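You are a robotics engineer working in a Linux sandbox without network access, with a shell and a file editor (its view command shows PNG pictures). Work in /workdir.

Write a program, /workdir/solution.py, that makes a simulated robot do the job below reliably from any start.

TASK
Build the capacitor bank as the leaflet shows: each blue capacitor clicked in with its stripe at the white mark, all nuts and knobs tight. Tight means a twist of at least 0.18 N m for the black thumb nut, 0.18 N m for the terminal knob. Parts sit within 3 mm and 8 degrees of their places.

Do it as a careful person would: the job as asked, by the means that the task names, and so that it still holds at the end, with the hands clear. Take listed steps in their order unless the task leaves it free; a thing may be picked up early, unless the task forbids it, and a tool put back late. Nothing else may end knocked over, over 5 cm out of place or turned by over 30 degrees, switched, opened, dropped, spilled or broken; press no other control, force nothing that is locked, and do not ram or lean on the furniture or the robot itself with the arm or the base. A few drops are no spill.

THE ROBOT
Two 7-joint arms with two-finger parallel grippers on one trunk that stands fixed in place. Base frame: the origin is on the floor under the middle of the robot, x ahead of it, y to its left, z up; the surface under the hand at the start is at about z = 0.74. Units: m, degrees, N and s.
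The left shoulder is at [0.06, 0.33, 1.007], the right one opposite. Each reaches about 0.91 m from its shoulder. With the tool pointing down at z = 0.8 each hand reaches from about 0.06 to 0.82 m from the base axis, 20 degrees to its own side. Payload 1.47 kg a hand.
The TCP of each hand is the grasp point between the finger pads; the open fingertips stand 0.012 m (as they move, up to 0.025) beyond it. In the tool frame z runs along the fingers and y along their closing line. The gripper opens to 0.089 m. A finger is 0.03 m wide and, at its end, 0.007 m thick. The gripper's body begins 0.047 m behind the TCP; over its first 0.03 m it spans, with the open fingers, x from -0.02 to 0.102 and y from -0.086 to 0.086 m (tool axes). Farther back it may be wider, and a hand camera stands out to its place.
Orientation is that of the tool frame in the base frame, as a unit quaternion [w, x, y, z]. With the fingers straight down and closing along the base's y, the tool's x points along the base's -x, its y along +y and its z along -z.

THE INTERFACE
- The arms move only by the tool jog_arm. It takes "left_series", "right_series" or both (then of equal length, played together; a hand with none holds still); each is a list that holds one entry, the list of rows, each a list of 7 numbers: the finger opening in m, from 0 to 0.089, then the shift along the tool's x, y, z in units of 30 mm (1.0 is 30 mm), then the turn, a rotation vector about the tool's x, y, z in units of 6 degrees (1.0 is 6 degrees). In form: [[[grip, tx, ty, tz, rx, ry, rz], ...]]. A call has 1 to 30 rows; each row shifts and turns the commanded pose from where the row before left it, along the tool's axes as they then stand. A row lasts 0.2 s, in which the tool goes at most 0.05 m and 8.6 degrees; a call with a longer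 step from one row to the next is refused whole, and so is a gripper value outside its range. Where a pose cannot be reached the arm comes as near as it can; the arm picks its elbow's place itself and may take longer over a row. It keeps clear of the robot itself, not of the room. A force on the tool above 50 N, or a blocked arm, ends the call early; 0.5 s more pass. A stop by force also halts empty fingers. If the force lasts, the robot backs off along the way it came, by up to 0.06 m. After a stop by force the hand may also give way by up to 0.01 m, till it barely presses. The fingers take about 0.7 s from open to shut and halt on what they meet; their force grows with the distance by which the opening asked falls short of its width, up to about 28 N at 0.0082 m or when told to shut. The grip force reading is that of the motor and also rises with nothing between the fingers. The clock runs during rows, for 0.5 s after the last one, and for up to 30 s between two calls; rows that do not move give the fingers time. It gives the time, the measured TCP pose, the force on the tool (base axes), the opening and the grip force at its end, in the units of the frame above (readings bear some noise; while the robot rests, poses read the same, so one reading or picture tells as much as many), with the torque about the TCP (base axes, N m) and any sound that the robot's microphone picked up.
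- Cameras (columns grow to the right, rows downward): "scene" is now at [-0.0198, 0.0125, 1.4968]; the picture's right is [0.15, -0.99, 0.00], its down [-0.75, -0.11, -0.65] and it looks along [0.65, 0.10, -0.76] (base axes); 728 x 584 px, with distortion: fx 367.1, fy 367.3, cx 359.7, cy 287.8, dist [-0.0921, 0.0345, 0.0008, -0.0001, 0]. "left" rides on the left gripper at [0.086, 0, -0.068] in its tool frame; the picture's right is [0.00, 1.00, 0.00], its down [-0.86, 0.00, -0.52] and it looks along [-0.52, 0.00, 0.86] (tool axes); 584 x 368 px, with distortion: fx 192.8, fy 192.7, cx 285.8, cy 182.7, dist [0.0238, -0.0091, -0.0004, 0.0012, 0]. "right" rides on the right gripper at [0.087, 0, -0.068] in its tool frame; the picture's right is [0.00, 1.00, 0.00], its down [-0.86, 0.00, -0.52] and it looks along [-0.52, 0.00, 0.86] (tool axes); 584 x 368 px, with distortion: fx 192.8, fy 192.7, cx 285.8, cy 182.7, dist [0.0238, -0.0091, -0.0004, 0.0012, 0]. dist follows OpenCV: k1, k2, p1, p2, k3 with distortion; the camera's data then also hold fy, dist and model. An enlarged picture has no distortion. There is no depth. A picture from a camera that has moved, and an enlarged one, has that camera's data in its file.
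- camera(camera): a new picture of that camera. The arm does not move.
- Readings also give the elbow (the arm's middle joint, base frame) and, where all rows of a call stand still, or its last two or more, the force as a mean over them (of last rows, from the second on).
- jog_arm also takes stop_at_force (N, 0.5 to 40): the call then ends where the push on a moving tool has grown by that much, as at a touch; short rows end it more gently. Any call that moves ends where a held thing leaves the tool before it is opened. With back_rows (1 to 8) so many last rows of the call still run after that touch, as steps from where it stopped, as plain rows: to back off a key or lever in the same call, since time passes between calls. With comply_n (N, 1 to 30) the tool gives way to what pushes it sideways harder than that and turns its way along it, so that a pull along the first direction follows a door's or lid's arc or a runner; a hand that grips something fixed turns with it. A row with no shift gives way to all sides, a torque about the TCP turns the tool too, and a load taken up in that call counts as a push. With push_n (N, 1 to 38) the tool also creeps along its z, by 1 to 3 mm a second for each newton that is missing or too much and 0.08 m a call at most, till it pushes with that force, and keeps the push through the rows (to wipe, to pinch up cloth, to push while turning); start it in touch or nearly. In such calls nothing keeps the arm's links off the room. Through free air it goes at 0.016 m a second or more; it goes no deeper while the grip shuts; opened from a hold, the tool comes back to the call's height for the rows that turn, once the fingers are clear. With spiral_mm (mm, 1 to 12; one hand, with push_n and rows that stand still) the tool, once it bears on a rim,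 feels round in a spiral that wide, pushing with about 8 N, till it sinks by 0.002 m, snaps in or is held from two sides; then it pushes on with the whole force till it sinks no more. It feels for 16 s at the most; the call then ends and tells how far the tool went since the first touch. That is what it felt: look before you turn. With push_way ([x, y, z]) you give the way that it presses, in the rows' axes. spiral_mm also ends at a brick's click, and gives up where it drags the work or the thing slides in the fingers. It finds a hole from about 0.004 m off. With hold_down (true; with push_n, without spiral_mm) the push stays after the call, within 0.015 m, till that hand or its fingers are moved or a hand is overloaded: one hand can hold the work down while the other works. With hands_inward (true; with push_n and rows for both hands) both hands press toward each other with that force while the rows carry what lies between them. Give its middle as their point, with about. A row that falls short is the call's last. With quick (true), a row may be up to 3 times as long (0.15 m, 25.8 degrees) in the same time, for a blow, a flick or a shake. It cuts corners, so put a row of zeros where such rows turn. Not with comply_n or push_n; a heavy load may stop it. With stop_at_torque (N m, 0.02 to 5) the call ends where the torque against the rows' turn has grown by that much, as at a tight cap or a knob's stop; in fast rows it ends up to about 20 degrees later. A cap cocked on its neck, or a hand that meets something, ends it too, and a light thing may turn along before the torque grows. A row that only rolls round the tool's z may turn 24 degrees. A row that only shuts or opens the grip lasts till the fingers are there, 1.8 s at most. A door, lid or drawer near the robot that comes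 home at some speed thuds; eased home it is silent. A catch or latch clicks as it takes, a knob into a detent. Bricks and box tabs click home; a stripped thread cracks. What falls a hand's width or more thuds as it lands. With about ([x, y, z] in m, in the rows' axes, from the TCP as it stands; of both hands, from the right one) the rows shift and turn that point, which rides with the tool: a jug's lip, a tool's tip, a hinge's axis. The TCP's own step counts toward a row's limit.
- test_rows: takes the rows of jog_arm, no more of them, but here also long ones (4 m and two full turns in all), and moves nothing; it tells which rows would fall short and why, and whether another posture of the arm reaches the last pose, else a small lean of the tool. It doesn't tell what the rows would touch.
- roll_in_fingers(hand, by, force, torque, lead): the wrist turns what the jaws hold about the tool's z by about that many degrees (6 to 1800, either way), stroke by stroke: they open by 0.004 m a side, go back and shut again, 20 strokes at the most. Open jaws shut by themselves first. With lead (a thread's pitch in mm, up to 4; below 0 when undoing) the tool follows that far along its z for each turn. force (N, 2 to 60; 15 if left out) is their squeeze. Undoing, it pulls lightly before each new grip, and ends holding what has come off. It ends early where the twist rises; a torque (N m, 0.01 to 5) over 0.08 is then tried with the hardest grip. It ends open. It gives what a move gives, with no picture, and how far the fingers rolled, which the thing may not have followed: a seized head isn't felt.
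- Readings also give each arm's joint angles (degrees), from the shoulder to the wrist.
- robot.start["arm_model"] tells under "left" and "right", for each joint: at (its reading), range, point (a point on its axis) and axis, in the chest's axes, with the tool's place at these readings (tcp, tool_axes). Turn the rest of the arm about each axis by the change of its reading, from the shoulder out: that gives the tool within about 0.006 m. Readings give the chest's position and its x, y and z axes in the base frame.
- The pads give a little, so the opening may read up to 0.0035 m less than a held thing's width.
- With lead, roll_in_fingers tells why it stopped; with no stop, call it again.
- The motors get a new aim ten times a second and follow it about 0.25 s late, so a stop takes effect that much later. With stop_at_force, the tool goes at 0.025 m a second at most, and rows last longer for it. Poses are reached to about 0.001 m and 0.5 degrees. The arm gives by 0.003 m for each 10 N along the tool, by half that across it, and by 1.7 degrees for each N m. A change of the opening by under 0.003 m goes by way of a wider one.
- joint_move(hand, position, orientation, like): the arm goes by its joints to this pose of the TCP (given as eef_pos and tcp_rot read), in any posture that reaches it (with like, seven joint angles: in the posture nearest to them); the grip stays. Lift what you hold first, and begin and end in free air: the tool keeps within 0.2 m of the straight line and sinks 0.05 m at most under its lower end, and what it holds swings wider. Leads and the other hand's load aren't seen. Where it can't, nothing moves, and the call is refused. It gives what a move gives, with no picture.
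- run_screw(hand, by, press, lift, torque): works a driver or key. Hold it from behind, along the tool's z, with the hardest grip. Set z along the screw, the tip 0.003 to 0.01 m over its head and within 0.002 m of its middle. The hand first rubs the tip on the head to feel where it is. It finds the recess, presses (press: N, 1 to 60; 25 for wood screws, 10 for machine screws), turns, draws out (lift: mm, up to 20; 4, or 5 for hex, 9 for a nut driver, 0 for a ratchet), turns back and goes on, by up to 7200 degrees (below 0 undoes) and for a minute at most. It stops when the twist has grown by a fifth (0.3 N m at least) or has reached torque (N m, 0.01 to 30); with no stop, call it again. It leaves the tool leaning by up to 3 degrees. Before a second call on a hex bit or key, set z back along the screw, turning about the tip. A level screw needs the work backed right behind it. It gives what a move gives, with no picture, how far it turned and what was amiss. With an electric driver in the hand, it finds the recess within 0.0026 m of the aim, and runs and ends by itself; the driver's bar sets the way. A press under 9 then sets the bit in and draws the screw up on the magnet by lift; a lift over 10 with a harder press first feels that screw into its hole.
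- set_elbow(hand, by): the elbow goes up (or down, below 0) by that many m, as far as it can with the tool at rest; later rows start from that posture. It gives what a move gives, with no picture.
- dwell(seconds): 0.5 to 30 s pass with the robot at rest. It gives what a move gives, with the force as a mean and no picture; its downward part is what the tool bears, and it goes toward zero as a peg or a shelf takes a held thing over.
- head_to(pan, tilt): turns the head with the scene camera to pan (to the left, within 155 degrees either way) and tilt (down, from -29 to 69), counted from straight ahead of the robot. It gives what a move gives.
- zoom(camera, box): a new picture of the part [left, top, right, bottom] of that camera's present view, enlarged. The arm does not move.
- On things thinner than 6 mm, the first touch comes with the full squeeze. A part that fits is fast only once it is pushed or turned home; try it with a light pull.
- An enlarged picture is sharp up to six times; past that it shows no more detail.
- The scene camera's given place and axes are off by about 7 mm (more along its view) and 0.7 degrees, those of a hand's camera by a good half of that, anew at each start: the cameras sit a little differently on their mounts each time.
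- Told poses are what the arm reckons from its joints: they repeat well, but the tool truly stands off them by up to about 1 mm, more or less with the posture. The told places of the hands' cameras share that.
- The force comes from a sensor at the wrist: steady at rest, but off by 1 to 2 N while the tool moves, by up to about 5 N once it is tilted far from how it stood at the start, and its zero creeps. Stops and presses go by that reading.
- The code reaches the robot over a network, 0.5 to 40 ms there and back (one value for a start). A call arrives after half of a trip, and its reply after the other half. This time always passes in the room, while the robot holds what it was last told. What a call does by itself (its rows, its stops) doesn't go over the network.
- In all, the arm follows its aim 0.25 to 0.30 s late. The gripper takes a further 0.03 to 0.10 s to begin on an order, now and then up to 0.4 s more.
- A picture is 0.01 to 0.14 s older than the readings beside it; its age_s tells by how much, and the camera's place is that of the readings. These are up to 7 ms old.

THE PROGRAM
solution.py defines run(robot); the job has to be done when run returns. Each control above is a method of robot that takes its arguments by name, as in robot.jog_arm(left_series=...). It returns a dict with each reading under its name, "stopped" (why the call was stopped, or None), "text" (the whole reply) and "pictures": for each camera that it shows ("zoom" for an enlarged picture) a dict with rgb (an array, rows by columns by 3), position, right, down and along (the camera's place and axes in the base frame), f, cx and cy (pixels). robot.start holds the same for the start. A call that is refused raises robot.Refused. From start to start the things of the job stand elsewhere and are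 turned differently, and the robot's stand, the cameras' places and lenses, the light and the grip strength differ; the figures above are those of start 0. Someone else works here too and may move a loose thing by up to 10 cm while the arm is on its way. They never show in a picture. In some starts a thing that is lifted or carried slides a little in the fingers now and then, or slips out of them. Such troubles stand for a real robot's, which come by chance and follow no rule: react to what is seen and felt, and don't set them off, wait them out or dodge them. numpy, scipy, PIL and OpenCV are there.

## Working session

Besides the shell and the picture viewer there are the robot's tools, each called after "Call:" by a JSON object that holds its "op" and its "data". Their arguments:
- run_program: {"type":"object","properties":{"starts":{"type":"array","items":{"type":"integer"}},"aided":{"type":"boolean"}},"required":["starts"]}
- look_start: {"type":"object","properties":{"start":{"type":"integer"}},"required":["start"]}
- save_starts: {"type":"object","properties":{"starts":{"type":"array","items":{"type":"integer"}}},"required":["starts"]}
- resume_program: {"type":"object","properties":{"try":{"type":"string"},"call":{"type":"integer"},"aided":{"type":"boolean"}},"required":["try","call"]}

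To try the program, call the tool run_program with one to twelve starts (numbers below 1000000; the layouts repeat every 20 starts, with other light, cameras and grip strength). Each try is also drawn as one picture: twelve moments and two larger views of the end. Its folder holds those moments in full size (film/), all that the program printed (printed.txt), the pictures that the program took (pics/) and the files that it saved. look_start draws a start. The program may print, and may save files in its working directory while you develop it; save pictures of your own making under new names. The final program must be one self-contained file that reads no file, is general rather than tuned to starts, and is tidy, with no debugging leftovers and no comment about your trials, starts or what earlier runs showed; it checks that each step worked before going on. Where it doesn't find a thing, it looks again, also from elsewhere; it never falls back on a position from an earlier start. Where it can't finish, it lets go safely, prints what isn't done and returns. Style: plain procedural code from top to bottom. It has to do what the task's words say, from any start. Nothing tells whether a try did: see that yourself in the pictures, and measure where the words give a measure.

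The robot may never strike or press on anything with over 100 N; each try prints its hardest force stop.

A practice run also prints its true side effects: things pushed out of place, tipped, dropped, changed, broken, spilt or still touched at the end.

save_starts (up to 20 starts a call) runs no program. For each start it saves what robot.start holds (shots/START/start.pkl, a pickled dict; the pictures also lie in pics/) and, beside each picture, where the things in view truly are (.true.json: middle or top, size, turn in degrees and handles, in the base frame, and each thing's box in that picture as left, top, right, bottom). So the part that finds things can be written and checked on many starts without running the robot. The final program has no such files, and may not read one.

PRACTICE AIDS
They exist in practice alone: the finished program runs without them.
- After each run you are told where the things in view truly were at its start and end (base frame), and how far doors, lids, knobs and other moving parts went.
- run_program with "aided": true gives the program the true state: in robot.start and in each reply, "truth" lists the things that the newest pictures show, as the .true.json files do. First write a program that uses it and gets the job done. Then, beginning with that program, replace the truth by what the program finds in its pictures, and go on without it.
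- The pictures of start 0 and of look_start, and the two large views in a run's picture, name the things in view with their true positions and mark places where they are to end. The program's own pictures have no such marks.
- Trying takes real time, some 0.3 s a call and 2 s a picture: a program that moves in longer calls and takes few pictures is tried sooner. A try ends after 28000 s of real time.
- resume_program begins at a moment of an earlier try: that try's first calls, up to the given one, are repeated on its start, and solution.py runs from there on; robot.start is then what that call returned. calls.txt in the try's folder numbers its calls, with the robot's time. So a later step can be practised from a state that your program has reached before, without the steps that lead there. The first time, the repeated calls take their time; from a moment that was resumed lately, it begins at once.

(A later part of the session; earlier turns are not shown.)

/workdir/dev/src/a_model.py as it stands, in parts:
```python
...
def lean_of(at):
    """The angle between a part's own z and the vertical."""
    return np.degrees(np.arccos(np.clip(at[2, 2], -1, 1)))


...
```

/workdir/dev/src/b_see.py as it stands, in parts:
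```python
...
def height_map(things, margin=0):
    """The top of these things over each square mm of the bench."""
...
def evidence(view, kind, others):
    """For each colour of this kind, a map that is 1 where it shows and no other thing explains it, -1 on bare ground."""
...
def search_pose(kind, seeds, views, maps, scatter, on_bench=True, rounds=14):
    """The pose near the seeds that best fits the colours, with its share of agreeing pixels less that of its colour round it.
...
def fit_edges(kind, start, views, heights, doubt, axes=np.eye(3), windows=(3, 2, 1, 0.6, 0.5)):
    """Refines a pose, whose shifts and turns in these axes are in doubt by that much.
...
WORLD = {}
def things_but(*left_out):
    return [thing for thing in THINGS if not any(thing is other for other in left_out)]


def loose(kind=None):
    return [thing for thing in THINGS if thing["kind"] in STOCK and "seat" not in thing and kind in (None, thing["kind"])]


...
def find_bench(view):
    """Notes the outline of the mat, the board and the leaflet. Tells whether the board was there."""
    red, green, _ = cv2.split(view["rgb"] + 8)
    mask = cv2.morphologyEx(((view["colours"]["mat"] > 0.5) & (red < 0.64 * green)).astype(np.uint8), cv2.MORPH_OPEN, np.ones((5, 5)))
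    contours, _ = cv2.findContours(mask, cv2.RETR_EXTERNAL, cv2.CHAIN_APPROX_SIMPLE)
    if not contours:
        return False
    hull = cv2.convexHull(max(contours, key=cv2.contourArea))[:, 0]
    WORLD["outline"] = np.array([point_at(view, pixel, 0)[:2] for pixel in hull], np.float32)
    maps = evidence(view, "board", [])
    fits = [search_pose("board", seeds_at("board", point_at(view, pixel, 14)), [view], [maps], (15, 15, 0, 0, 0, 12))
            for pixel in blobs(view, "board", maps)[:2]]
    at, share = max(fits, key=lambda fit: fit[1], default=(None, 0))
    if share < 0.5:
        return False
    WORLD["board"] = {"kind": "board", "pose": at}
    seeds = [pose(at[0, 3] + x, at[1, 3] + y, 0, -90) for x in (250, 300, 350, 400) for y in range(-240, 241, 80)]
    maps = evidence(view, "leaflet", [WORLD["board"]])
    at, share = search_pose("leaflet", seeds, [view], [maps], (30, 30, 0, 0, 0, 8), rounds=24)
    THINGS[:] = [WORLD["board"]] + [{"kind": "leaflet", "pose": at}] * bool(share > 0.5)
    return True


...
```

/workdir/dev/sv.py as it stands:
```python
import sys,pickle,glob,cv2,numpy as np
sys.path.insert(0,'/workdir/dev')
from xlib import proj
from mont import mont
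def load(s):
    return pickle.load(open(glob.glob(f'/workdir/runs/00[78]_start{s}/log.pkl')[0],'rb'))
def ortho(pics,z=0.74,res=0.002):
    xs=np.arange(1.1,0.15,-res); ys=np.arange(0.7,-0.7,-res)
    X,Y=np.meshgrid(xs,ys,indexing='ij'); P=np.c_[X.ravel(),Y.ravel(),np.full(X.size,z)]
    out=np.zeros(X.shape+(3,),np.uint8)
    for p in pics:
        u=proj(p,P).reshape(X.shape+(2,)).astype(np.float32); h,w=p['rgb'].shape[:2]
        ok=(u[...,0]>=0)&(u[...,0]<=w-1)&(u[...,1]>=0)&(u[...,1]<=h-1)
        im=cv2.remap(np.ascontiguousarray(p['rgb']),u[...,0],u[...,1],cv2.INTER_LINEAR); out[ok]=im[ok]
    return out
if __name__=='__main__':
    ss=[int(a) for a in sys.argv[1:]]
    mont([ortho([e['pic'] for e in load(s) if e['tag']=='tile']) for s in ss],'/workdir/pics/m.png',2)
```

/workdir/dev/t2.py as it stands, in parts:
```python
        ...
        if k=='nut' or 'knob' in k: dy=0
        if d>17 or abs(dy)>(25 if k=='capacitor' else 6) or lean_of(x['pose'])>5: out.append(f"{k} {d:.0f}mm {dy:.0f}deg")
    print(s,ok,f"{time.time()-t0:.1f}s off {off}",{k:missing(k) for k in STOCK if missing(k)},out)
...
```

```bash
def go_and_face(hand, point, heading=None, distance=195):
    """Takes the hand to where its camera sees the point from that far, as near that heading as it can."""
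    heading = heading_of(ARMS[hand]["aim"]) if heading is None else heading
    options = []
    for turn, tilt, off_axis in itertools.product(range(-180, 180, 20), (0, 20, 40, -20), (25, 5, -8)):
        sight = distance * np.array([-np.sin(np.radians(off_axis)), 0, np.cos(np.radians(off_axis))])
        tool = tool_pose(point, heading + turn, tilt) @ pose(*-(LENS[hand]["mount"][:3, 3] + sight))
        options.append((abs(turn) + 1.2 * abs(tilt) + 25 - off_axis, raised(tool, max(0, OVER_ALL + 20 - tool[2, 3]))))
    heights = height_map(THINGS, 20)
    for _, tool in sorted(options, key=lambda option: option[0]):
        if reachable(hand, tool, 10) and headroom(tool, hand_points(89, 12), heights) > 12:
            return travel(hand, tool)
    raise Setback(f"the {hand} camera can't get to see that place")


def set_board(at):
    WORLD["board"]["pose"] = pose(*at[:2, 3], 0, direction(at[:2, 0]))
    for thing in THINGS:
        if "seat" in thing:
            thing["pose"] = WORLD["board"]["pose"] @ thing["seat"]


def sight_board(view, search=True):
    """Measures the board anew, and tells whether this view showed it."""
    board = WORLD["board"]
    at, share, doubt = fit_edges("board", board["pose"], [view], height_map(THINGS), (3, 3, 0.7, 0.1, 0.1, 1.5))
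    if share < 0.4 and search:
        maps = evidence(view, "board", [thing for thing in things_but(board) if "seat" not in thing])
        before = board["pose"]
        set_board(search_pose("board", [before] * 6, [view], [maps], (25, 25, 0, 0, 0, 8))[0])
        if sight_board(view, False):
            return True
        set_board(before)
    if share < 0.4 or doubt[:2].max() > 1:
        return False
    set_board(at)
    return True


def calibrate():
    """Finds how the hand cameras sit on their mounts, from views of the board all round."""
    board, sightings = WORLD["board"], []
    for hand in ARMS:
        for turn in (-135, -45, 45, 135):
            centre = placed(board["pose"], [(0, 0, 20)])[0]
            go_and_face(hand, centre, bearing(hand, centre) + turn, 235)
            view = look(hand)
            rough, _ = search_pose("board", [board["pose"]] * 4, [view], [evidence(view, "board", [])], (15, 15, 0, 0, 0, 3))
            heights = height_map([{"kind": "board", "pose": rough}])
            at, share, _ = fit_edges("board", rough, [view], heights, (5, 5, 8, 1, 1, 2), windows=(5, 3, 2, 1, 0.6, 0.5))
            if share > 0.45:
                sightings.append((hand, view, at))
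                set_board(at)
    if any(sum(seen == hand for seen, _, _ in sightings) < 2 for hand in ARMS):
        raise Setback("a hand camera did not find the board")
    marks = EDGES["board"][::12, :3]

    def misses(values):
        fixes = dict(zip(ARMS, motion(values[3:].reshape(2, 6))))
        truly = placed(pose(values[0], values[1], 0, values[2]), marks)
        out = [(project(dict(view, pose=view["pose"] @ fixes[hand]), truly)[0] - project(view, placed(at, marks))[0]).ravel()
               for hand, view, at in sightings]
        return np.concatenate(out + [values[3:] / np.tile([5, 5, 5, 0.5, 0.5, 0.5], 2)])

    first = np.r_[board["pose"][:2, 3], direction(board["pose"][:2, 0]), np.zeros(12)]
    solved = least_squares(misses, first, loss="soft_l1")
    if np.percentile(abs(solved.fun), 90) > 1.5:
        raise Setback("the views of the board do not agree")
    set_board(pose(solved.x[0], solved.x[1], 0, solved.x[2]))
    for hand, fix in zip(ARMS, motion(solved.x[3:].reshape(2, 6))):
        LENS[hand]["fix"] = LENS[hand]["fix"] @ fix


def get_bearings():
    """Finds everything on the bench and sets the cameras right by the board."""
    for pan, tilt in ((0, 52), (0, 42), (20, 52), (-20, 52)):
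        call("head_to", pan=pan, tilt=tilt)
        view = scene_view()
        if find_bench(view):
            break
    else:
        raise Setback("the board is not in sight")
    seen, _, _ = fit_edges("board", WORLD["board"]["pose"], [view], height_map(THINGS), (5, 5, 8, 0.6, 0.6, 2), windows=(5, 3, 2, 2))
    calibrate()
    measured = WORLD["board"]["pose"]
    correction = inv(view["pose"]) @ measured @ inv(seen) @ view["pose"]
    if norm(correction[:3, 3]) < 40:
        LENS["scene"]["fix"] = LENS["scene"]["fix"] @ correction
    view = scene_view()
    find_bench(view)
    if norm((WORLD["board"]["pose"] - measured)[:2, 3]) < 10:
        set_board(measured)
    discover(view)
    recheck(view)


def survey():
    """Looks over the whole bench for what has moved or is missing."""
    view, board = scene_view(), WORLD["board"]
    maps = evidence(view, "board", loose())
    at, share = search_pose("board", [board["pose"]] * 12, [view], [maps], (45, 45, 0, 0, 0, 10), rounds=18)
    if share > 0.3 and norm((at - board["pose"])[:2, 3]) > 12:
        set_board(at)
    recheck(view)
    discover(view)


def all_there():
    return not any(missing(kind) for kind in STOCK)


def search_bench(thorough):
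    """Looks for missing parts: where one was lost, from the head, then all round the board and over the bench."""
    def look_at(point, turn):
        hand = nearest_hand(point)
        go_and_face(hand, point, None if turn is None else bearing(hand, point) + turn, 230)
        view = look(hand)
        sight_board(view)
        recheck(view, 280)
        discover(view, 280)

    if "lost at" in WORLD:
        look_at(np.r_[WORLD.pop("lost at")[:2], 20], None)
    if not all_there():
        survey()
    board = WORLD["board"]["pose"]
    stops = [(point, turn) for point in placed(board, [(-70, 0, 20), (70, 0, 20)]) for turn in (0, 120, -120)]
    if thorough:
        stops += [(np.array([x, y, 0.0]), 0) for y in range(-500, 501, 200) for x in (350, 550, 750)]
    for point, turn in stops:
        if not all_there() and room_to_edge(point) > 0:
            with contextlib.suppress(Setback):
                look_at(point, turn)


def corners_of(thing):
    return placed(thing["pose"], CORNERS[thing["kind"]])


def measure_upright(hand, thing, view):
    """Measures a part that should stand upright on the mat, and tells whether it does."""
    kind, others = thing["kind"], things_but(thing)
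    maps = [evidence(view, kind, others)]
    at, share = search_pose(kind, [thing["pose"]] * 3, [view], maps, (3, 3, 0, 0, 0, 60 if kind == "capacitor" else 4))
    other, _ = search_pose(kind, seeds_at(kind, middle_of(thing), False)[6:], [view], maps, (3, 3, 0, 6, 6, 15))
    totals, _ = agreement(kind, np.array([at, other]), [view], maps)
    if share < 0.5 or (kind != "strap" and lean_of(other) > 20 and totals[1] > 1.03 * totals[0]):
        return False
    at, share, _ = fit_edges(kind, at, [view], height_map(others), (2, 2, 0.01, 0.01, 0.01, 0.01 if kind in ROUND else 3))
    thing["pose"] = pose(*at[:2, 3], 0, direction(at[:2, 0]))
    return share > 0.45 and (kind != "capacitor" or read_stripe(hand, thing, view))


def read_stripe(hand, thing, view):
    """Finds a capacitor's turn by the white sector on its top, from other sides too if the top glares."""
    for turn in (None, 0, 110, -110):
        if turn is not None:
            go_and_face(hand, middle_of(thing), bearing(hand, middle_of(thing)) + turn)
            view = look(hand, corners_of(thing))
        at = fit_edges("capacitor", thing["pose"], [view], height_map(things_but(thing)), (1, 1, 0.01, 0.01, 0.01, 0.01))[0]
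        at, contrast = turned_to_stripe(view, at)
        if contrast > 0.15:
            thing["pose"] = turned_to_cross(view, at)
            return True
    return False


def measure_anyhow(hand, thing, view):
    """Measures a part that may lie in any way and on anything, from three sides. Tells whether it is there."""
    kind, others, views = thing["kind"], things_but(thing), [view]
    for turn in (110, -110):
        point = middle_of(thing)
        start = wrap(direction(views[0]["pose"][:2, 3] - point[:2]) - bearing(hand, point))
        go_and_face(hand, point, bearing(hand, point) + np.clip(wrap(start + turn), -150, 150))
        views.append(look(hand, corners_of(thing), 30))
        maps = [evidence(view, kind, others) for view in views]
        thing["pose"], share = search_pose(kind, [thing["pose"]] * 4 + seeds_at(kind, point, False), views, maps, (8, 8, 12, 15, 15, 15), False, 20)
    rivals = [thing["pose"] @ pose(*MIDDLE[kind]) @ motion([0, 0, 0, flip, 0, 0]) @ pose(yaw=yaw) @ pose(*-MIDDLE[kind])
              for flip in (0, 180) for yaw in range(0, 360, 45)]
    at, share = search_pose(kind, rivals, views, maps, (2, 2, 2, 6, 6, 8), False, 20)
    if placed(at, CORNERS[kind])[:, 2].min() < 2.5:
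        at, share = search_pose(kind, [at], views, maps, (1, 1, 0, 3, 3, 3))
    if kind == "strap" and lean_of(at) > 90:
        at = at @ motion([0, 0, 10, 180, 0, 0])
    thing["pose"] = at
    if lean_of(at) < 15:
        fine, fitting, _ = fit_edges(kind, at, views, height_map(others), (2, 2, 2, 4, 4, 0.01 if kind in ROUND else 3))
        if fitting > 0.4:
            flat = fine[2, 3] < 2 and lean_of(fine) < 4
            thing["pose"] = pose(*fine[:2, 3], 0, direction(fine[:2, 0])) if flat else fine
            if kind == "capacitor":
                read_stripe(hand, thing, views[-1])
    return share > 0.3


def inspect(hand, thing, heading=None):
    """Goes over a loose part and measures it. Tells whether it is still there."""
    point = middle_of(thing)
    go_and_face(hand, point, heading)
    view = look(hand)
    sight_board(view, False)
    if recheck(view, 280):
        discover(view, 280)
    if any(other is thing for other in THINGS):
        view = look(hand, corners_of(thing), 20)
        if lean_of(thing["pose"]) < 10 and on_mat(thing) and measure_upright(hand, thing, view) or measure_anyhow(hand, thing, view):
            return True
    forget(thing)
    MIRAGES.append((thing["kind"], point))
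    return False


def measure_held(hand):
    """Measures how the held part sits in the fingers, where it may have slid. Tells whether it could."""
    held, tool = ARMS[hand]["held"], told(hand)
    kind, at = held["kind"], told(hand) @ held["grasp"]
    view = look(hand, np.vstack([placed(raised(at, slide), CORNERS[kind]) for slide in (0, -12)]), 3)
    view["open"][:] = 1
    doubt = (1.5, 1, 3, 0.2, 1.5, 0.01 if kind in ROUND else 1.5)
    flat, best = np.zeros(GRID_SHAPE, np.int16), (None, 0, None)
    for pitch, slide in itertools.product((0, 5, -5), (0, 3, 6, 9, 12, 15, 18, -3)):
        start = tool @ motion([0, 0, slide, 0, pitch, 0]) @ held["grasp"]
        best = max(best, fit_edges(kind, start, [view], flat, doubt, tool[:3, :3], (2, 1, 0.5, 0.3)), key=lambda fit: fit[1])
        if best[1] > 0.75 or (slide == -3 and best[1] > 0.5):
            break
    if best[1] < 0.35:
        return False
    held["grasp"] = inv(tool) @ (turned_to_cross(view, best[0]) if kind == "capacitor" else best[0])
    return True
E
cat > e_work.py <<'E'


# ---------------------------------------------------------------- planning grasps

STEPS = ([("capacitor", pose(x, y, 14)) for x, y in CUPS] + [("strap", pose(0, 27, 64))]
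         + [("nut", pose(x, 27, 74)) for x in (-92, 92)]
         + [("red bar", pose(-43, -67, 34, 180)), ("blue bar", pose(43, -67, 34)), ("snubber", pose(0, -67, 15)),
            ("red knob", pose(-43, -67, 39)), ("blue knob", pose(43, -67, 39))])

# How each kind is put in. The fingers take it this far along its x, with their tips this far above
# its underside, at this width. Its underside can first touch at "entry" and goes down to "rest".
BAR = {"along": 55, "tips": 1.6, "width": 21, "entry": 48.2, "rest": 34, "slack": 1.6, "force": 5}
KNOB = {"along": 0, "tips": 7.5, "width": 26, "entry": 48.2, "rest": 45.8, "slack": 1.2, "force": 3, "rolling tips": 12.5}
FITTING = {
    "capacitor": {"along": 0, "tips": 12, "width": 35, "entry": 24, "rest": 14, "slack": 2.5, "force": 14},
    "strap": {"along": 0, "tips": 2, "width": 40, "entry": 82.5, "rest": 64, "slack": 2.5, "force": 5},
    "nut": {"along": 0, "tips": 2, "width": 26, "entry": 82.5, "rest": 79.6, "slack": 1.4, "force": 3, "rolling tips": 3},
    "snubber": {"along": 0, "tips": 10, "width": 26, "entry": 25.2, "rest": 15, "slack": 2.5, "force": 5},
    "red bar": BAR, "blue bar": BAR, "red knob": KNOB, "blue knob": KNOB,
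}
TORQUE = 0.3


def patch(xs, ys, zs):
    return np.array(list(itertools.product(xs, ys, zs)), float)


# Other ways to hold a part: the axis to close along, the width, the points that the pads may bear
# on, how many of them they must, and the points that the fingers have to miss.
NOTHING = np.zeros((0, 3))
BAR_PINCHES = [(1, 21, np.vstack([patch(range(36, 70, 3), [0], [2]), patch([68], [0], range(5, 22, 3))]), 6, NOTHING),
               (0, 4.5, patch([67.7], range(-8, 9, 4), range(10, 33, 4)), 8, patch([67.7], range(-11, 12, 2), [0, 5])),
               (2, 4, patch(range(4, 50, 5), range(-8, 9, 4), [2]), 10, patch([65, 70], range(-11, 12, 2), [2]))]
KNOB_PINCHES = [(1, 26, patch([0], [0], np.arange(10, 22, 1.5)), 4, NOTHING)]
PINCHES = {
    "capacitor": [(1, 35, patch([0], [0], range(3, 48, 3)), 4, NOTHING)],
    "strap": [(1, 40, patch(range(-12, 13, 6), [0], (3, 5, 7)), 10, NOTHING)],
    "nut": [(1, 26, patch([0], [0], np.arange(6, 14.1, 1)), 5, NOTHING)],
    "snubber": [(1, 26, patch(range(-12, 13, 6), [0], range(5, 32, 5)), 8, NOTHING),
                (0, 46, patch([0], range(-10, 11, 2), [*range(3, 21, 2), 27, 29, 31]), 5, patch([0], range(-9, 10, 2), [23.5])),
                (2, 34, patch(range(-12, 13, 6), range(-10, 11, 4), [17]), 8, NOTHING)],
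    "red bar": BAR_PINCHES, "blue bar": BAR_PINCHES, "red knob": KNOB_PINCHES, "blue knob": KNOB_PINCHES,
}


def fitting_grip(kind, spin, tips="tips"):
    """The tool's pose on an upright part that is to be put in."""
    fitting = FITTING[kind]
    return tool_pose((fitting["along"], 0, fitting[tips] + tip_reach(fitting["width"])), spin)


def fitting_options(kind, seat):
    """The grips, the part's poses at rest that go with them, and their costs."""
    spins = range(0, 360, 20) if kind in THREADED else (0, 180, 12, -12, 168, -168, 24, -24) if kind in ROUND else (0, 180)
    turns = range(0, 360, 30) if kind in THREADED else (0, 180) if kind in ("strap", "snubber") else (0,)
    rest = raised(seat, FITTING[kind]["rest"] - seat[2, 3])
    pairs = list(itertools.product(spins, turns))
    costs = [3 * abs((spin + 90) % 180 - 90) * (kind == "capacitor") + 60 * ("bar" in kind and spin == 0) for spin, _ in pairs]
    return (np.array([fitting_grip(kind, spin) for spin, _ in pairs]),
            np.array([rest @ pose(yaw=turn) for _, turn in pairs]), np.array(costs))


def direct_plan(thing, seat):
    """The hand, the grip and the rest on the board with which a part goes straight in, or None."""
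    kind, width = thing["kind"], FITTING[thing["kind"]]["width"]
    if lean_of(thing["pose"]) > 8:
        return None
    grips, rests, costs = fitting_options(kind, seat)
    picks, places, options = thing["pose"] @ grips, WORLD["board"]["pose"] @ rests @ grips, []
    for hand in ARMS:
        turns = wrist_of(hand, picks)[1], wrist_of(hand, places)[1]
        total = costs + 0.5 * abs(turns[0] - turns[1]) + 0.3 * abs(turns[1]) + 0.1 * abs(turns[0]) + 25 * ARMS[hand]["parked"]
        options += [(total[k], hand, k) for k in np.flatnonzero(reachable(hand, picks, 80) & reachable(hand, places, 50))]
    near, wide = height_map(things_but(thing), 1), height_map(things_but(thing), 3 if on_mat(thing) else 1)
    for _, hand, k in sorted(options):
        if (headroom(picks[k], hand_points(width + (14 if on_mat(thing) else 8), 4), wide) > 0.5
                and headroom(places[k], hand_points(width + 8, 4), near) > 0.5):
            return hand, grips[k], rests[k]
    return None


@functools.cache
def pinch_grips(kind, number):
    """All sound tool poses of a pinch, in the part's frame, with their costs."""
    axis, width, bearing_points, least, forbidden = PINCHES[kind][number]
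    axes = np.eye(3)[:, [(axis + 2) % 3, axis, (axis + 1) % 3]]
    tip = tip_reach(width)
    turns = [motion([0, 0, 0, 0, angle, 0]) @ pose(yaw=flip) for angle in range(0, 360, 10) for flip in (0, 180)]
    shifts = [pose(x, 0, depth - tip) for x in range(-21, 22, 3) for depth in (*np.arange(-14, 15, 2), 18, 22, 27, 33)]
    grips = (frame(axes, bearing_points.mean(0)) @ np.array(turns)[:, None] @ np.array(shifts)).reshape(-1, 4, 4)
    on, off, whole = (placed(inv(grips), points) for points in (bearing_points, forbidden, SKIN[kind][::3, :3]))
    touching = (abs(on[..., 0]) < 13.5) & (on[..., 2] < tip - 1) & (on[..., 2] > tip - 37)
    good = ((touching.sum(1) >= least) & (whole[..., 2].min(1) > -42)
            & ~((abs(off[..., 0]) < 17) & (off[..., 2] < tip + 2)).any(1))
    depth = np.where(touching, np.minimum(tip - on[..., 2], 15 - abs(on[..., 0])), 0).max(1)
    costs = 90 * least / np.clip(touching.sum(1), 1, 3 * least) + 4 * np.maximum(9 - depth, 0)
    return grips[good], costs[good]


def tilt_cost(tilts):
    return np.where((tilts > -36) & (tilts < 64), np.where(tilts < 0, -0.8, 0.5) * tilts, np.inf)


def shifting_options(thing):
    """Ways to take a part as it lies and to set it down as near upright as may be, the best first.

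    Each is the hand, the width, the grip in the part's frame, and the tool's tilt and height at setting down.
    """
    kind, at, options = thing["kind"], thing["pose"], []
    level = direction(at[2, :2]) if lean_of(at) > 1 else 0
    spins = [pose(yaw=level + turn) for turn in range(0, 180, 15)] if kind in ROUND else [np.eye(4)]
    rests = {(0, 0, 1): 0, (0, 0, -1): 500}
    rests.update({(1, 0, 0): 250, (-1, 0, 0): 250} if kind in ROUND else {(0, 1, 0): 250, (0, -1, 0): 250})
    for (number, (axis, width, *_)), spin in itertools.product(enumerate(PINCHES[kind]), spins):
        slant = abs(np.degrees(np.arcsin(np.clip((at @ spin)[2, axis], -1, 1))))
        if slant > 32:
            continue
        grips, costs = pinch_grips(kind, number)
        rim = np.vstack([corners(solid) for solid in hand_solids(width + 4)])
        picks = at @ spin @ grips
        costs = costs + 2 * slant + tilt_cost(np.degrees(np.arctan2(picks[:, 2, 0], -picks[:, 2, 2])))
        keep = np.isfinite(costs) & (picks[:, 2, :3] @ rim.T + picks[:, 2, 3:] > 0.8).all(1)
        grips, costs, picks = grips[keep], costs[keep], picks[keep]
        for up, rank in rests.items():
            if up[axis] or (up[2] < 0 and "bar" in kind):
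                continue
            ups = np.array(up) @ grips[:, :3, :3]
            tilts = np.degrees(np.arctan2(ups[:, 0], -ups[:, 2]))
            heights = grips[:, :3, 3] @ up - (CORNERS[kind] @ up).min()
            for hand in ARMS:
                total = costs + rank + tilt_cost(tilts) + 0.15 * abs(wrist_of(hand, picks)[1]) + 40 * ARMS[hand]["parked"]
                good = np.isfinite(total) & ((ups @ rim.T).min(1) + heights > 1.5) & reachable(hand, picks, 85)
                options += [(total[k], hand, width, spin @ grips[k], tilts[k], heights[k]) for k in np.flatnonzero(good)]
    return [option[1:] for option in sorted(options, key=lambda option: option[0])]


def free_places(hand, held, tilt, height, start, seat, reserved):
    """Tool poses that set the held part down on free mat, from where it is best taken on."""
    kind, heights = held["kind"], height_map(THINGS + reserved, 6)
    room = cv2.distanceTransform((heights == 0).astype(np.uint8), cv2.DIST_L2, 3)
    spots = [(x, y) for x in range(200, 760, 25) for y in range(-600, 601, 25) if room_to_edge((x, y)) > 45 + 0.4 * SIZE[kind]]
    tools = (np.array([pose(*spot) for spot in spots])[:, None]
             @ np.array([tool_pose((0, 0, height), heading, tilt) for heading in range(0, 360, 20)])).reshape(-1, 4, 4)
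    tools = tools[reachable(hand, tools, 85, 10)]
    parts = tools @ held["grasp"]
    footprints = placed(parts, CORNERS[kind][::1 + 3 * (kind in ROUND)])
    gaps = np.minimum(height_at(room, footprints).min(1), height_at(room, parts[:, :3, 3]))
    beyond, turns = wrist_of(hand, tools)
    costs = (norm(tools[:, :2, 3] - start[:2, 3], axis=1) + 0.5 * abs(turns - wrist_of(hand, start)[1])
             + abs(turns) * abs(tilt) / 40 + 4 * np.maximum(55 - gaps, 0))
    if lean_of(parts[0]) > 10:
        costs += 3 * np.maximum(beyond + 130, 0) + 3 * np.maximum(110 - gaps, 0) + 1.5 * abs(turns)
    elif seat is not None:
        grips, rests, _ = fitting_options(kind, seat)
        places, onward = WORLD["goal"] @ rests @ grips, np.zeros(len(tools), bool)
        for taker in ARMS:
            for grip in np.unique(grips[reachable(taker, places, 50)], axis=0)[::1 + 3 * (kind in THREADED)]:
                onward |= reachable(taker, parts @ grip, 80, 15)
        costs += 600 * ~onward + 0.5 * norm(parts[:, :2, 3] - places[0, :2, 3], axis=1)
    for k in np.argsort(costs + 1e4 * (gaps < 10))[:300]:
        if (gaps[k] >= 10 and headroom(tools[k], hand_points(round(held["width"]) + 16, 6), heights) > 0
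                and not height_at(heights, placed(parts[k], SKIN[kind][:, :3])).any()
                and min(map(room_to_edge, footprints[k])) > 30):
            yield tools[k]


# ---------------------------------------------------------------- handling parts

def take(hand, thing, grip, width, spare):
    """Grips a part from straight above, with the fingers opened by spare beyond its width."""
    arm, pick = ARMS[hand], thing["pose"] @ grip
    travel(hand, pick, width + spare)
    lowest = placed(pick, hand_points(round(width), 12))[:, 2].min()
    above = corners_of(thing)[:, 2].max() + 6 - lowest
    if on_mat(thing) and arm["aim"][2, 3] > pick[2, 3] + above:
        glide(hand, [raised(pick, above)])
    if glide(hand, [pick], stop_at_force=5) and told(hand)[2, 3] > pick[2, 3] + 2:
        raise Setback(f"a finger met something by the {thing['kind']}")
    glide(hand, [arm["aim"]], 0)
    if not width - 5 < opening(hand) < width + 4:
        glide(hand, [arm["aim"]], max(width, opening(hand)) + spare)
        raise Setback(f"the fingers did not get the {thing['kind']}")
    grasp = inv(told(hand)) @ thing["pose"]
    grasp[1] = inv(grip)[1]
    forget(thing)
    arm["held"] = {"kind": thing["kind"], "grasp": motion(step_of(grasp)), "width": width}


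def let_go(hand, spare):
    arm = ARMS[hand]
    held, arm["held"] = arm["held"], None
    THINGS.append({"kind": held["kind"], "pose": told(hand) @ held["grasp"]})
    glide(hand, [arm["aim"]], held["width"] + spare)
    return THINGS[-1]


def set_down(hand, place):
    travel(hand, place)
    glide(hand, [raised(place, -3)], stop_at_force=2.5)
    thing = let_go(hand, 16)
    thing["pose"] = raised(thing["pose"], -corners_of(thing)[:, 2].min())
    rise(hand)


def put_back(hand):
    """Sets down what the hand still holds, on the nearest free mat."""
    held, tool = ARMS[hand]["held"], ARMS[hand]["aim"]
    tilt = np.degrees(np.arctan2(tool[2, 0], -tool[2, 2]))
    height = -placed(tool_pose((0, 0, 0), 0, tilt) @ held["grasp"], CORNERS[held["kind"]])[:, 2].min()
    for place in itertools.islice(free_places(hand, held, tilt, height, tool, None, []), 10):
        if way_to(hand, tool, place, held):
            return set_down(hand, place)
    glide(hand, [raised(tool, height - tool[2, 3] - 3)], stop_at_force=2.5)
    let_go(hand, 8)


def shift(thing, seat, reserved=()):
    """Moves a measured part to free mat and turns it upright, or as near as one grip allows."""
    others, tried = things_but(thing), 0
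    options = shifting_options(thing)
    for spare, margin in ((16, 3), (9, 1), (6, 0)):
        heights = height_map(others, margin)
        for hand, width, grip, tilt, height in options[:6000]:
            pick = thing["pose"] @ grip
            if headroom(pick, hand_points(round(width + spare), 4), heights) < 0.5:
                continue
            held = {"kind": thing["kind"], "grasp": inv(grip), "width": width}
            forget(thing)
            places = list(itertools.islice(free_places(hand, held, tilt, height, pick, seat, list(reserved)), 3))
            places = [place for place in places if way_to(hand, pick, place, held)]
            THINGS.append(thing)
            for place in places[:2]:
                if arm_agrees(hand, [raised(pick, 60), pick, raised(place, 60), place]):
                    take(hand, thing, grip, width, spare)
                    return set_down(hand, place)
            tried += 1
            if tried > 25:
                break
    raise Setback(f"no grip frees the {thing['kind']}")


def underside(hand):
    return (told(hand) @ ARMS[hand]["held"]["grasp"])[2, 3]


def clicked():
    sounds = [sound for line in WORLD["heard"] for sound in line.replace(",", " ").split() if sound in ("snap", "pop")]
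    return sounds[-1:] == ["snap"]


def put_in(hand, rest):
    """Carries the held part to its rest on the board and lowers it there. It stays in the fingers."""
    arm, held = ARMS[hand], ARMS[hand]["held"]
    kind, fitting = held["kind"], FITTING[held["kind"]]
    travel(hand, WORLD["board"]["pose"] @ rest @ inv(held["grasp"]))
    for attempt in range(4):
        if not measure_held(hand):
            glide(hand, [arm["aim"]])
            raise Setback(f"the {kind} sits badly in the fingers")
        if not sight_board(look(hand)):
            raise Setback("the board is not where it was")
        goal = WORLD["board"]["pose"] @ rest @ inv(held["grasp"])
        if lean_of(goal) < 168 or norm((goal - arm["aim"])[:2, 3]) > 15:
            raise Setback(f"the {kind} or the board has shifted too far")
        entry = raised(goal, fitting["entry"] - fitting["rest"] + 3)
        if arm["aim"][2, 3] > entry[2, 3] + 25:
            glide(hand, [raised(goal, arm["aim"][2, 3] - goal[2, 3])])
        offset = home_in(hand, entry)
        WORLD["heard"].clear()
        glide(hand, [offset @ raised(goal, -2 - 0.3 * fitting["force"])], stop_at_force=fitting["force"])
        if not clicked() and underside(hand) > fitting["rest"] + fitting["slack"]:
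            measure_held(hand)
        if attempt and not clicked() and underside(hand) > fitting["rest"] + fitting["slack"]:
            glide(hand, [arm["aim"]] * 3, push_n=8, spiral_mm=3)
        down = underside(hand) < fitting["rest"] + fitting["slack"]
        if kind == "capacitor" and not clicked() and underside(hand) < fitting["entry"] - 1:
            glide(hand, [arm["aim"]] * 6, push_n=18)
        if clicked() if kind == "capacitor" else down:
            return
        glide(hand, [raised(arm["aim"], fitting["entry"] + 8 - underside(hand))])
    raise Setback(f"the {kind} does not go in")


def measure_seated(hand, thing, seat):
    """The part's step from this pose on the board, as the hand's camera sees it now, or None if it isn't there."""
    kind = thing["kind"]
    if not sight_board(look(hand)):
        return None
    expected = WORLD["board"]["pose"] @ seat
    view = look(hand, placed(expected, CORNERS[kind]))
    heights = height_map([other for other in things_but(thing) if corners_of(other)[:, 2].min() > seat[2, 3]])
    doubt = (0.5, 0.5, 3, 1, 1, 0.01) if kind in ROUND else (1.5, 1.5, 2, 2, 2, 2)
    at, share, _ = max((fit_edges(kind, raised(expected, lift), [view], heights, doubt, windows=(2, 1, 0.5, 0.5))
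                        for lift in (0, 3, 6)), key=lambda fit: fit[1])
    if kind == "capacitor":
        turned, contrast = turned_to_stripe(view, at)
        at = turned_to_cross(view, turned if contrast > 0.15 else at)
    return step_of(inv(expected) @ at) if share > 0.35 else None


def screw_down(hand, seat):
    """Rolls the nut or knob that the hand holds on its stud until it is tight and down."""
    arm = ARMS[hand]
    kind, arm["held"] = arm["held"]["kind"], None
    thing = {"kind": kind, "pose": WORLD["board"]["pose"] @ seat}
    THINGS.append(thing)
    for by in (450, 1800, 1800, 1800, 1800, 1800):
        stopped = call("roll_in_fingers", hand=hand, by=by, lead=1, torque=TORQUE)["stopped"]
        arm["aim"], arm["exact"], arm["grip"] = told(hand), False, opening(hand)
        step = measure_seated(hand, thing, seat)
        if step is None:
            raise Setback(f"the {kind} is not on its stud")
        thing["pose"] = WORLD["board"]["pose"] @ raised(seat, step[2])
        if stopped and step[2] < 1.5:
            return thing
        home_in(hand, pose(*thing["pose"][:3, 3]) @ fitting_grip(kind, heading_of(arm["aim"]), "rolling tips"))
    raise Setback(f"the {kind} does not go tight")


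def fit_part(thing, plan, seat):
    """Takes a measured part, puts it in, and checks that it sits."""
    (hand, grip, rest), kind = plan, thing["kind"]
    take(hand, thing, grip, FITTING[kind]["width"], 14 if on_mat(thing) else 8)
    put_in(hand, rest)
    seat = raised(rest, seat[2, 3] - rest[2, 3])
    if kind in THREADED:
        screw_down(hand, seat)["seat"] = seat
        return rise(hand)
    thing = let_go(hand, 8)
    rise(hand)
    go_and_face(hand, middle_of(thing), distance=175)
    step = measure_seated(hand, thing, seat)
    if step is None or norm(step[:3]) > 2.5 or norm(step[3:]) > 6 or (kind == "capacitor" and not clicked()):
        raise Setback(f"the {kind} does not sit right")
    thing.update(seat=seat, pose=WORLD["board"]["pose"] @ seat)


# ---------------------------------------------------------------- bringing the board within reach

def open_steps():
    taken = [(thing["kind"], thing["seat"][:3, 3]) for thing in THINGS if "seat" in thing]
    return [(kind, seat) for kind, seat in STEPS if not any(kind == other and norm(seat[:3, 3] - at) < 1 for other, at in taken)]


def in_the_way(start, goal):
    """The loose parts that the board would meet on sliding from start to goal."""
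    rim = corners(SOLIDS["board"][0])
    swept = cv2.convexHull(np.vstack([placed(start, rim), placed(goal, rim)])[:, :2].astype(np.float32))
    if norm((goal - start)[:2, 3]) < 1:
        return []
    return [thing for thing in loose() if any(cv2.pointPolygonTest(swept, (float(x), float(y)), True) > -7
                                              for x, y, _ in placed(thing["pose"], SKIN[thing["kind"]][::4, :3]))]


def board_goal(spare):
    """The place for the board from which every open step can be done, for the least extra work."""
    now = WORLD["board"]["pose"]
    shifts = sorted(itertools.product(range(-180, 41, 10), range(-140, 141, 10)), key=norm)
    goals = np.array([pose(*shift) for shift in shifts]) @ now
    costs = norm(shifts, axis=1) + 2 * np.maximum(norm(shifts, axis=1) - 45, 0) + 20 * np.any(shifts, axis=1)
    leaflet = height_map([thing for thing in THINGS if thing["kind"] == "leaflet"], 8)
    sweep = np.array([[135 * np.cos(a), 135 * np.sin(a), -47] for a in np.arange(0, 6.28, 0.15)])
    for kind, seat in open_steps():
        grips, rests, _ = fitting_options(kind, seat)
        count = 12 if kind in THREADED else 4 if kind != "capacitor" else 2
        places = goals[:, None] @ (rests @ grips)[:count]
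        takers = {hand: reachable(hand, places, 50, spare).any(1) for hand in ARMS}
        direct = [takers[hand] for hand in ARMS for thing in loose(kind)
                  if norm(middle_of(thing)[:2] - SHOULDER[hand][:2]) < 685 or hand == nearest_hand(middle_of(thing))]
        costs += np.where(np.any(list(takers.values()), axis=0), 70 * ~np.any(direct, axis=0), np.inf)
        if kind in THREADED:
            costs[headroom(goals @ seat @ fitting_grip(kind, 0, "rolling tips"), sweep, leaflet) < 0] = np.inf
    rims = placed(goals, corners(SOLIDS["board"][0])[:4])
    costs[height_at(leaflet, rims).any(1) & np.any(shifts, axis=1)] = np.inf
    best = np.inf, now
    for k in np.argsort(costs):
        if costs[k] < best[0] and min(map(room_to_edge, rims[k])) > 15:
            best = min(best, (costs[k] + 70 * len(in_the_way(now, goals[k])), goals[k]), key=lambda option: option[0])
    return best[1]


def slide_board(goal):
    """Slides the board over the mat by an empty cup and its mark."""
    now, filled = WORLD["board"]["pose"], [tuple(thing["seat"][:2, 3]) for thing in THINGS if "seat" in thing]
    grips = [tool_pose((x, y - 2.3, 16 + tip_reach(47.6)), spin) for x, y in CUPS if (x, y) not in filled for spin in (0, 180)]
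    heights = height_map(things_but(WORLD["board"]), 2)
    options = [(3 * abs(grip[0, 3]) + abs(grip[1, 3]) + 0.1 * abs(wrist_of(hand, now @ grip)[1]), hand, grip)
               for hand in ARMS for grip in grips if reachable(hand, np.array([now, goal]) @ grip, 80).all()
               and headroom(np.array([now, goal]) @ grip, hand_points(58, 4), heights).min() > 0]
    if not options:
        raise Setback("the board is out of reach")
    _, hand, grip = min(options, key=lambda option: option[0])
    travel(hand, now @ grip, 58)
    if not sight_board(look(hand)):
        raise Setback("the board is not where it was")
    pick = WORLD["board"]["pose"] @ grip
    offset = home_in(hand, raised(pick, 12))
    if not glide(hand, [offset @ pick], stop_at_force=5):
        glide(hand, [ARMS[hand]["aim"]], 0)
        if abs(opening(hand) - 47) < 4:
            glide(hand, [offset @ goal @ grip], stop_at_force=18)
            set_board(told(hand) @ inv(grip))
    glide(hand, [ARMS[hand]["aim"]], 56)
    rise(hand)
    if not sight_board(look(hand)):
        raise Setback("the board is not where it was slid")


def place_board():
    """Slides the board to where the hands can work on it, if it isn't there; parts in its way are moved first."""
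    if np.allclose(board_goal(2), WORLD["board"]["pose"]):
        WORLD["goal"] = WORLD["board"]["pose"]
        return
    goal = WORLD["goal"] = board_goal(10)
    for _ in range(8):
        now = WORLD["board"]["pose"]
        blocking = in_the_way(now, goal)
        if not blocking:
            return slide_board(goal)
        if inspect(nearest_hand(middle_of(blocking[0])), blocking[0]) and any(thing is blocking[0] for thing in in_the_way(now, goal)):
            seat = next(seat for kind, seat in open_steps() if kind == blocking[0]["kind"])
            shift(blocking[0], seat, [{"kind": "board", "pose": at} for at in (goal, (now + goal) / 2)])
        if not all_there():
            raise Setback("a part has moved")
    raise Setback("the board's way is not free")


# ---------------------------------------------------------------- the job

def next_part(kind, seat):
    """The loose part to deal with next: one that lies on the board, else the nearest of the kind."""
    target = (WORLD["board"]["pose"] @ seat)[:3, 3]
    on_board = [thing for thing in loose() if (abs(placed(inv(WORLD["board"]["pose"]), [middle_of(thing)])[0, :2]) < (116, 96)).all()]
    return min(on_board or loose(kind), key=lambda thing: norm(middle_of(thing) - target), default=None)


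def work_on(kind, seat):
    """Does one piece of work towards a step: looks for its part, moves or turns it, or puts it in."""
    thing = next_part(kind, seat)
    if thing is None:
        return search_bench(True)
    if thing["kind"] != kind:
        seat = next(seat for other, seat in open_steps() if other == thing["kind"])
    plan = direct_plan(thing, seat)
    hand, heading = (plan[0], heading_of(thing["pose"] @ plan[1])) if plan else (nearest_hand(middle_of(thing)), None)
    if not inspect(hand, thing, heading) or not all_there() and not WORLD["searched"]:
        return
    plan = direct_plan(thing, seat) if thing["kind"] == kind else None
    if plan:
        fit_part(thing, plan, seat)
    else:
        shift(thing, seat)


def free_hands():
    for hand, arm in ARMS.items():
        if arm["held"]:
            with contextlib.suppress(Setback):
                put_back(hand)
        if not arm["held"]:
            rise(hand)


def build():
    rounds, left = 0, len(STEPS)
    while open_steps():
        rounds, left = (0 if len(open_steps()) < left else rounds + 1), min(left, len(open_steps()))
        if rounds > 20:
            return
        try:
            free_hands()
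            if not all_there() and not WORLD["searched"]:
                search_bench(False)
            WORLD["searched"] = not all_there()
            if WORLD.get("goal") is None or norm((WORLD["goal"] - WORLD["board"]["pose"])[:2, 3]) > 8:
                place_board()
            work_on(*open_steps()[0])
        except (Setback, WORLD["robot"].Refused) as setback:
            print(f"Setback: {setback}")
            WORLD["searched"] = False


def run(robot):
    WORLD.update(robot=robot, readings=dict(robot.start), heard=[], searched=False)
    for name, picture in robot.start["pictures"].items():
        LENS[name] = {"fix": np.eye(4), "f": picture["f"], "centre": np.array([picture["cx"], picture["cy"]]),
                      "size": np.array(picture["rgb"].shape[1::-1])}
    for hand, arm in ARMS.items():
        arm["aim"] = told(hand)
        LENS[hand]["mount"] = inv(told(hand)) @ camera_of(robot.start["pictures"][hand])
    for _ in range(3):
        try:
            get_bearings()
        except (Setback, robot.Refused) as setback:
            print(f"Setback: {setback}")
        else:
            build()
            break
    with contextlib.suppress(Setback, robot.Refused):
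        free_hands()
        for hand in ARMS:
            park(hand)
    undone = [kind for kind, _ in open_steps()]
    print("Not done: " + ", ".join(undone) if undone else "The capacitor bank is built.")
E
python3 - <<'E'
s=open('a_model.py').read()
s=s.replace("import itertools\n","import contextlib\nimport functools\nimport itertools\n")
s=s.replace('COLOURS = [','THREADED = ("nut", "red knob", "blue knob")\nROUND = ("capacitor", *THREADED)\nCOLOURS = [',1)
open('a_model.py','w').write(s)
s=open('b_see.py').read()
old=s[s.index('def blobs('):s.index('# ---------------------------------------------------------------- measuring things')]
new='''def blobs(view, kind, maps):
    """The middles of the patches of the kind's main colour, those of the most fitting size first."""
    mask = (maps[COLOURS.index(MAIN_COLOUR[kind])] > 0.5).astype(np.uint8)
    _, _, stats, centres = cv2.connectedComponentsWithStats(cv2.morphologyEx(mask, cv2.MORPH_OPEN, np.ones((2, 2))))
    expected = SKIN[kind][SKIN[kind][:, 7] == COLOURS.index(MAIN_COLOUR[kind]), 6].sum() / 4
    found = []
    for area, centre in zip(stats[1:, 4], centres[1:]):
        point = point_at(view, centre, 15)
        ratio = area * (project(view, [point])[1][0] / view["f"]) ** 2 / expected
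        if ratio > 0.12 and room_to_edge(point) > 8:
            found.append((abs(np.log(ratio)), centre))
    return [centre for _, centre in sorted(found, key=lambda entry: entry[0])]


'''
s=s.replace(old,new)
s=s.replace('''seeds_at("board", point), [view], [maps], (15, 15, 0, 0, 0, 12))
            for point in blobs(view, "board", maps, 14)[:2] if room_to_edge(point) > 0]''','''seeds_at("board", point_at(view, pixel, 14)), [view], [maps], (15, 15, 0, 0, 0, 12))
            for pixel in blobs(view, "board", maps)[:2]]''')
old=s[s.index('def recheck('):s.index('def mosaic(')]
new='''def on_mat(thing):
    return placed(thing["pose"], CORNERS[thing["kind"]])[:, 2].min() < 1.5


def recheck(view, radius=np.inf):
    """Follows the loose parts that this view shows within the radius. Forgets those that are gone, and tells whether any is."""
    heights, count = height_map([thing for thing in THINGS if thing["kind"] == "leaflet"]), len(THINGS)
    for thing in loose():
        kind, at, others = thing["kind"], thing["pose"], things_but(thing)
        if norm(middle_of(thing)[:2] - view["pose"][:2, 3]) > radius or in_sight(view, placed(at, CORNERS[kind]), heights).mean() < 0.9:
            continue
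        found, share = search_pose(kind, [at], [view], [evidence(view, kind, others)], (3, 3, 0, 0, 0, 4), on_mat(thing), 8)
        hidden = sample(painted(view, hulls_of(others), 0), project(view, placed(at, SKIN[kind][None, :, :3]))[0]).mean()
        if share < 0.4 - hidden:
            forget(thing)
        elif share > 0.5:
            thing["pose"] = found
    return len(THINGS) < count


def discover(view, radius=np.inf):
    """Adds the missing parts that this view shows within the radius, at rough poses."""
    for upright, least in ((True, 0.7), (False, 0.4)):
        for kind in STOCK:
            while missing(kind) > 0:
                maps, fits = evidence(view, kind, THINGS), []
                for pixel in blobs(view, kind, maps):
                    point = point_at(view, pixel, MIDDLE[kind][2])
                    if len(fits) > 3 or norm(point[:2] - view["pose"][:2, 3]) > radius:
                        continue
                    if upright:
                        fit = search_pose(kind, seeds_at(kind, point), [view], [maps], (10, 10, 0, 0, 0, 15))
                    else:
                        over = [point_at(view, pixel, height) for height in (32, 55, 80)]
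                        seeds = sum((seeds_at(kind, place, False) for place in [point, *filter(over_board, over)]), [])
                        fit = search_pose(kind, seeds, [view], [maps], (8, 8, 3, 15, 15, 15), not any(map(over_board, over)), 18)
                    middle = placed(fit[0], [MIDDLE[kind]])[0]
                    if not (upright and over_board(middle)) and not any(kind == other and norm(middle - place) < 20 for other, place in MIRAGES):
                        fits.append(fit)
                        if fit[1] > 0.85:
                            break
                at, share = max(fits, key=lambda fit: fit[1], default=(None, 0))
                if share < least:
                    break
                THINGS.append({"kind": kind, "pose": at})


def over_board(point):
    return bool((abs(placed(inv(WORLD["board"]["pose"]), [point])[0, :2]) < (118, 98)).all())


'''
s=s.replace(old,new)
open('b_see.py','w').write(s)
s=open('e_work.py').read()
s=s.replace('''if (abs(placed(inv(WORLD["board"]["pose"]), [middle_of(thing)])[0, :2]) < (116, 96)).all()]''','if over_board(middle_of(thing))]')
open('e_work.py','w').write(s)
E
cd ..; python3 t2.py 0 4 9 14 16 19 11 15; wc -l main.py
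```

```text
0 True 4.6s off [ 5.4996 17.6004] {} ['capacitor 13mm 26deg', 'nut 6mm 0deg', 'nut 8mm 0deg']
4 True 4.1s off [ 1.5189 -8.3777] {} []
9 True 4.1s off [ 7.7363 -2.2635] {} ['blue bar 20mm 1deg']
14 True 3.9s off [15.7448  0.0471] {} ['blue bar 4mm 6deg']
16 True 4.1s off [-2.7403  6.3925] {} ['nut 7mm 0deg']
19 True 4.9s off [-0.182  -2.7847] {} ['blue knob 1mm 0deg']
11 True 4.9s off [2.5569 9.33  ] {} ['nut 7mm 0deg', 'nut 6mm 0deg']
15 True 5.3s off [-0.543   7.8564] {} ['strap 22mm 6deg', 'blue bar 14mm -0deg', 'nut 5mm 0deg', 'nut 6mm 0deg', 'blue knob 4mm 0deg']
1630 main.py
```

```bash
cd /workdir/dev; wc -l src/*; python3 - <<'E'
s=open('src/b_see.py').read()
s=s.replace("for upright, least in ((True, 0.7), (False, 0.4)):","for upright, least in ((True, 0.7), (True, 0.55), (False, 0.4)):")
s=s.replace('''    WORLD["board"] = {"kind": "board", "pose": at}
''','''    at, _, _ = fit_edges("board", at, [view], height_map([]), (5, 5, 0.01, 0.01, 0.01, 2), windows=(6, 4, 3, 2))
    WORLD["board"] = {"kind": "board", "pose": at}
''')
open('src/b_see.py','w').write(s)
s=open('t2.py').read()
s=s.replace("""out.append(f"{k} {d:.0f}mm {dy:.0f}deg")""","""out.append(f"{k} {d:.0f}mm {dy:.0f}deg lean {lean_of(x['pose']):.0f}")""")
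s=s.replace("    T=L[-1]","    sh={}\n    for x in loose(): sh.setdefault(x['kind'],[]).append(round(search_pose(x['kind'],[x['pose']],[v],[evidence(v,x['kind'],things_but(x))],(1,1,0,0,0,1),rounds=3)[1],2))\n    print({k:float(min(a)) for k,a in sh.items()})\n    T=L[-1]")
open('t2.py','w').write(s)
E
python3 t2.py 0 4 9 14 16 19 11 15
```

```text
  261 src/a_model.py
  373 src/b_see.py
  212 src/c_move.py
  280 src/d_look.py
  504 src/e_work.py
 1630 total
{'strap': 1.0, 'snubber': 0.95, 'capacitor': 0.9, 'red bar': 0.8, 'blue bar': 0.85, 'red knob': 0.82, 'blue knob': 0.79, 'nut': 0.69}
0 True 4.7s off [ 7.6776 16.4106] {} []
{'strap': 1.0, 'snubber': 0.96, 'capacitor': 0.76, 'red bar': 0.88, 'blue bar': 0.9, 'red knob': 0.81, 'blue knob': 0.79, 'nut': 0.76}
4 True 4.4s off [ 2.3456 -4.4365] {} []
{'strap': 0.97, 'snubber': 0.98, 'capacitor': 0.86, 'red bar': 0.87, 'red knob': 0.81, 'blue knob': 0.72, 'nut': 0.81, 'blue bar': 0.68}
9 True 4.2s off [ 9.8662 -3.5711] {} []
{'strap': 1.0, 'snubber': 0.98, 'capacitor': 0.88, 'red bar': 0.89, 'red knob': 0.84, 'blue knob': 0.86, 'nut': 0.88, 'blue bar': 0.61}
14 True 4.0s off [13.4308  3.0051] {} []
{'strap': 1.0, 'snubber': 0.93, 'capacitor': 0.87, 'red bar': 0.91, 'blue bar': 0.92, 'red knob': 0.82, 'blue knob': 0.81, 'nut': 0.7}
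16 True 4.0s off [0.4888 5.5743] {} []
{'strap': 0.99, 'snubber': 0.96, 'capacitor': 0.62, 'red bar': 0.97, 'blue bar': 0.82, 'red knob': 0.83, 'nut': 0.83, 'blue knob': 0.7}
19 True 4.7s off [ 3.6942 -2.4835] {} []
{'strap': 1.0, 'snubber': 0.9, 'capacitor': 0.74, 'red bar': 0.96, 'blue bar': 0.85, 'red knob': 0.83, 'blue knob': 0.8, 'nut': 0.69}
11 True 5.1s off [4.3813 4.7512] {} []
{'snubber': 0.98, 'capacitor': 0.86, 'red bar': 0.92, 'red knob': 0.8, 'strap': 0.65, 'blue bar': 0.68, 'blue knob': 0.58, 'nut': 0.68}
15 True 5.4s off [1.455  4.1684] {} []
```

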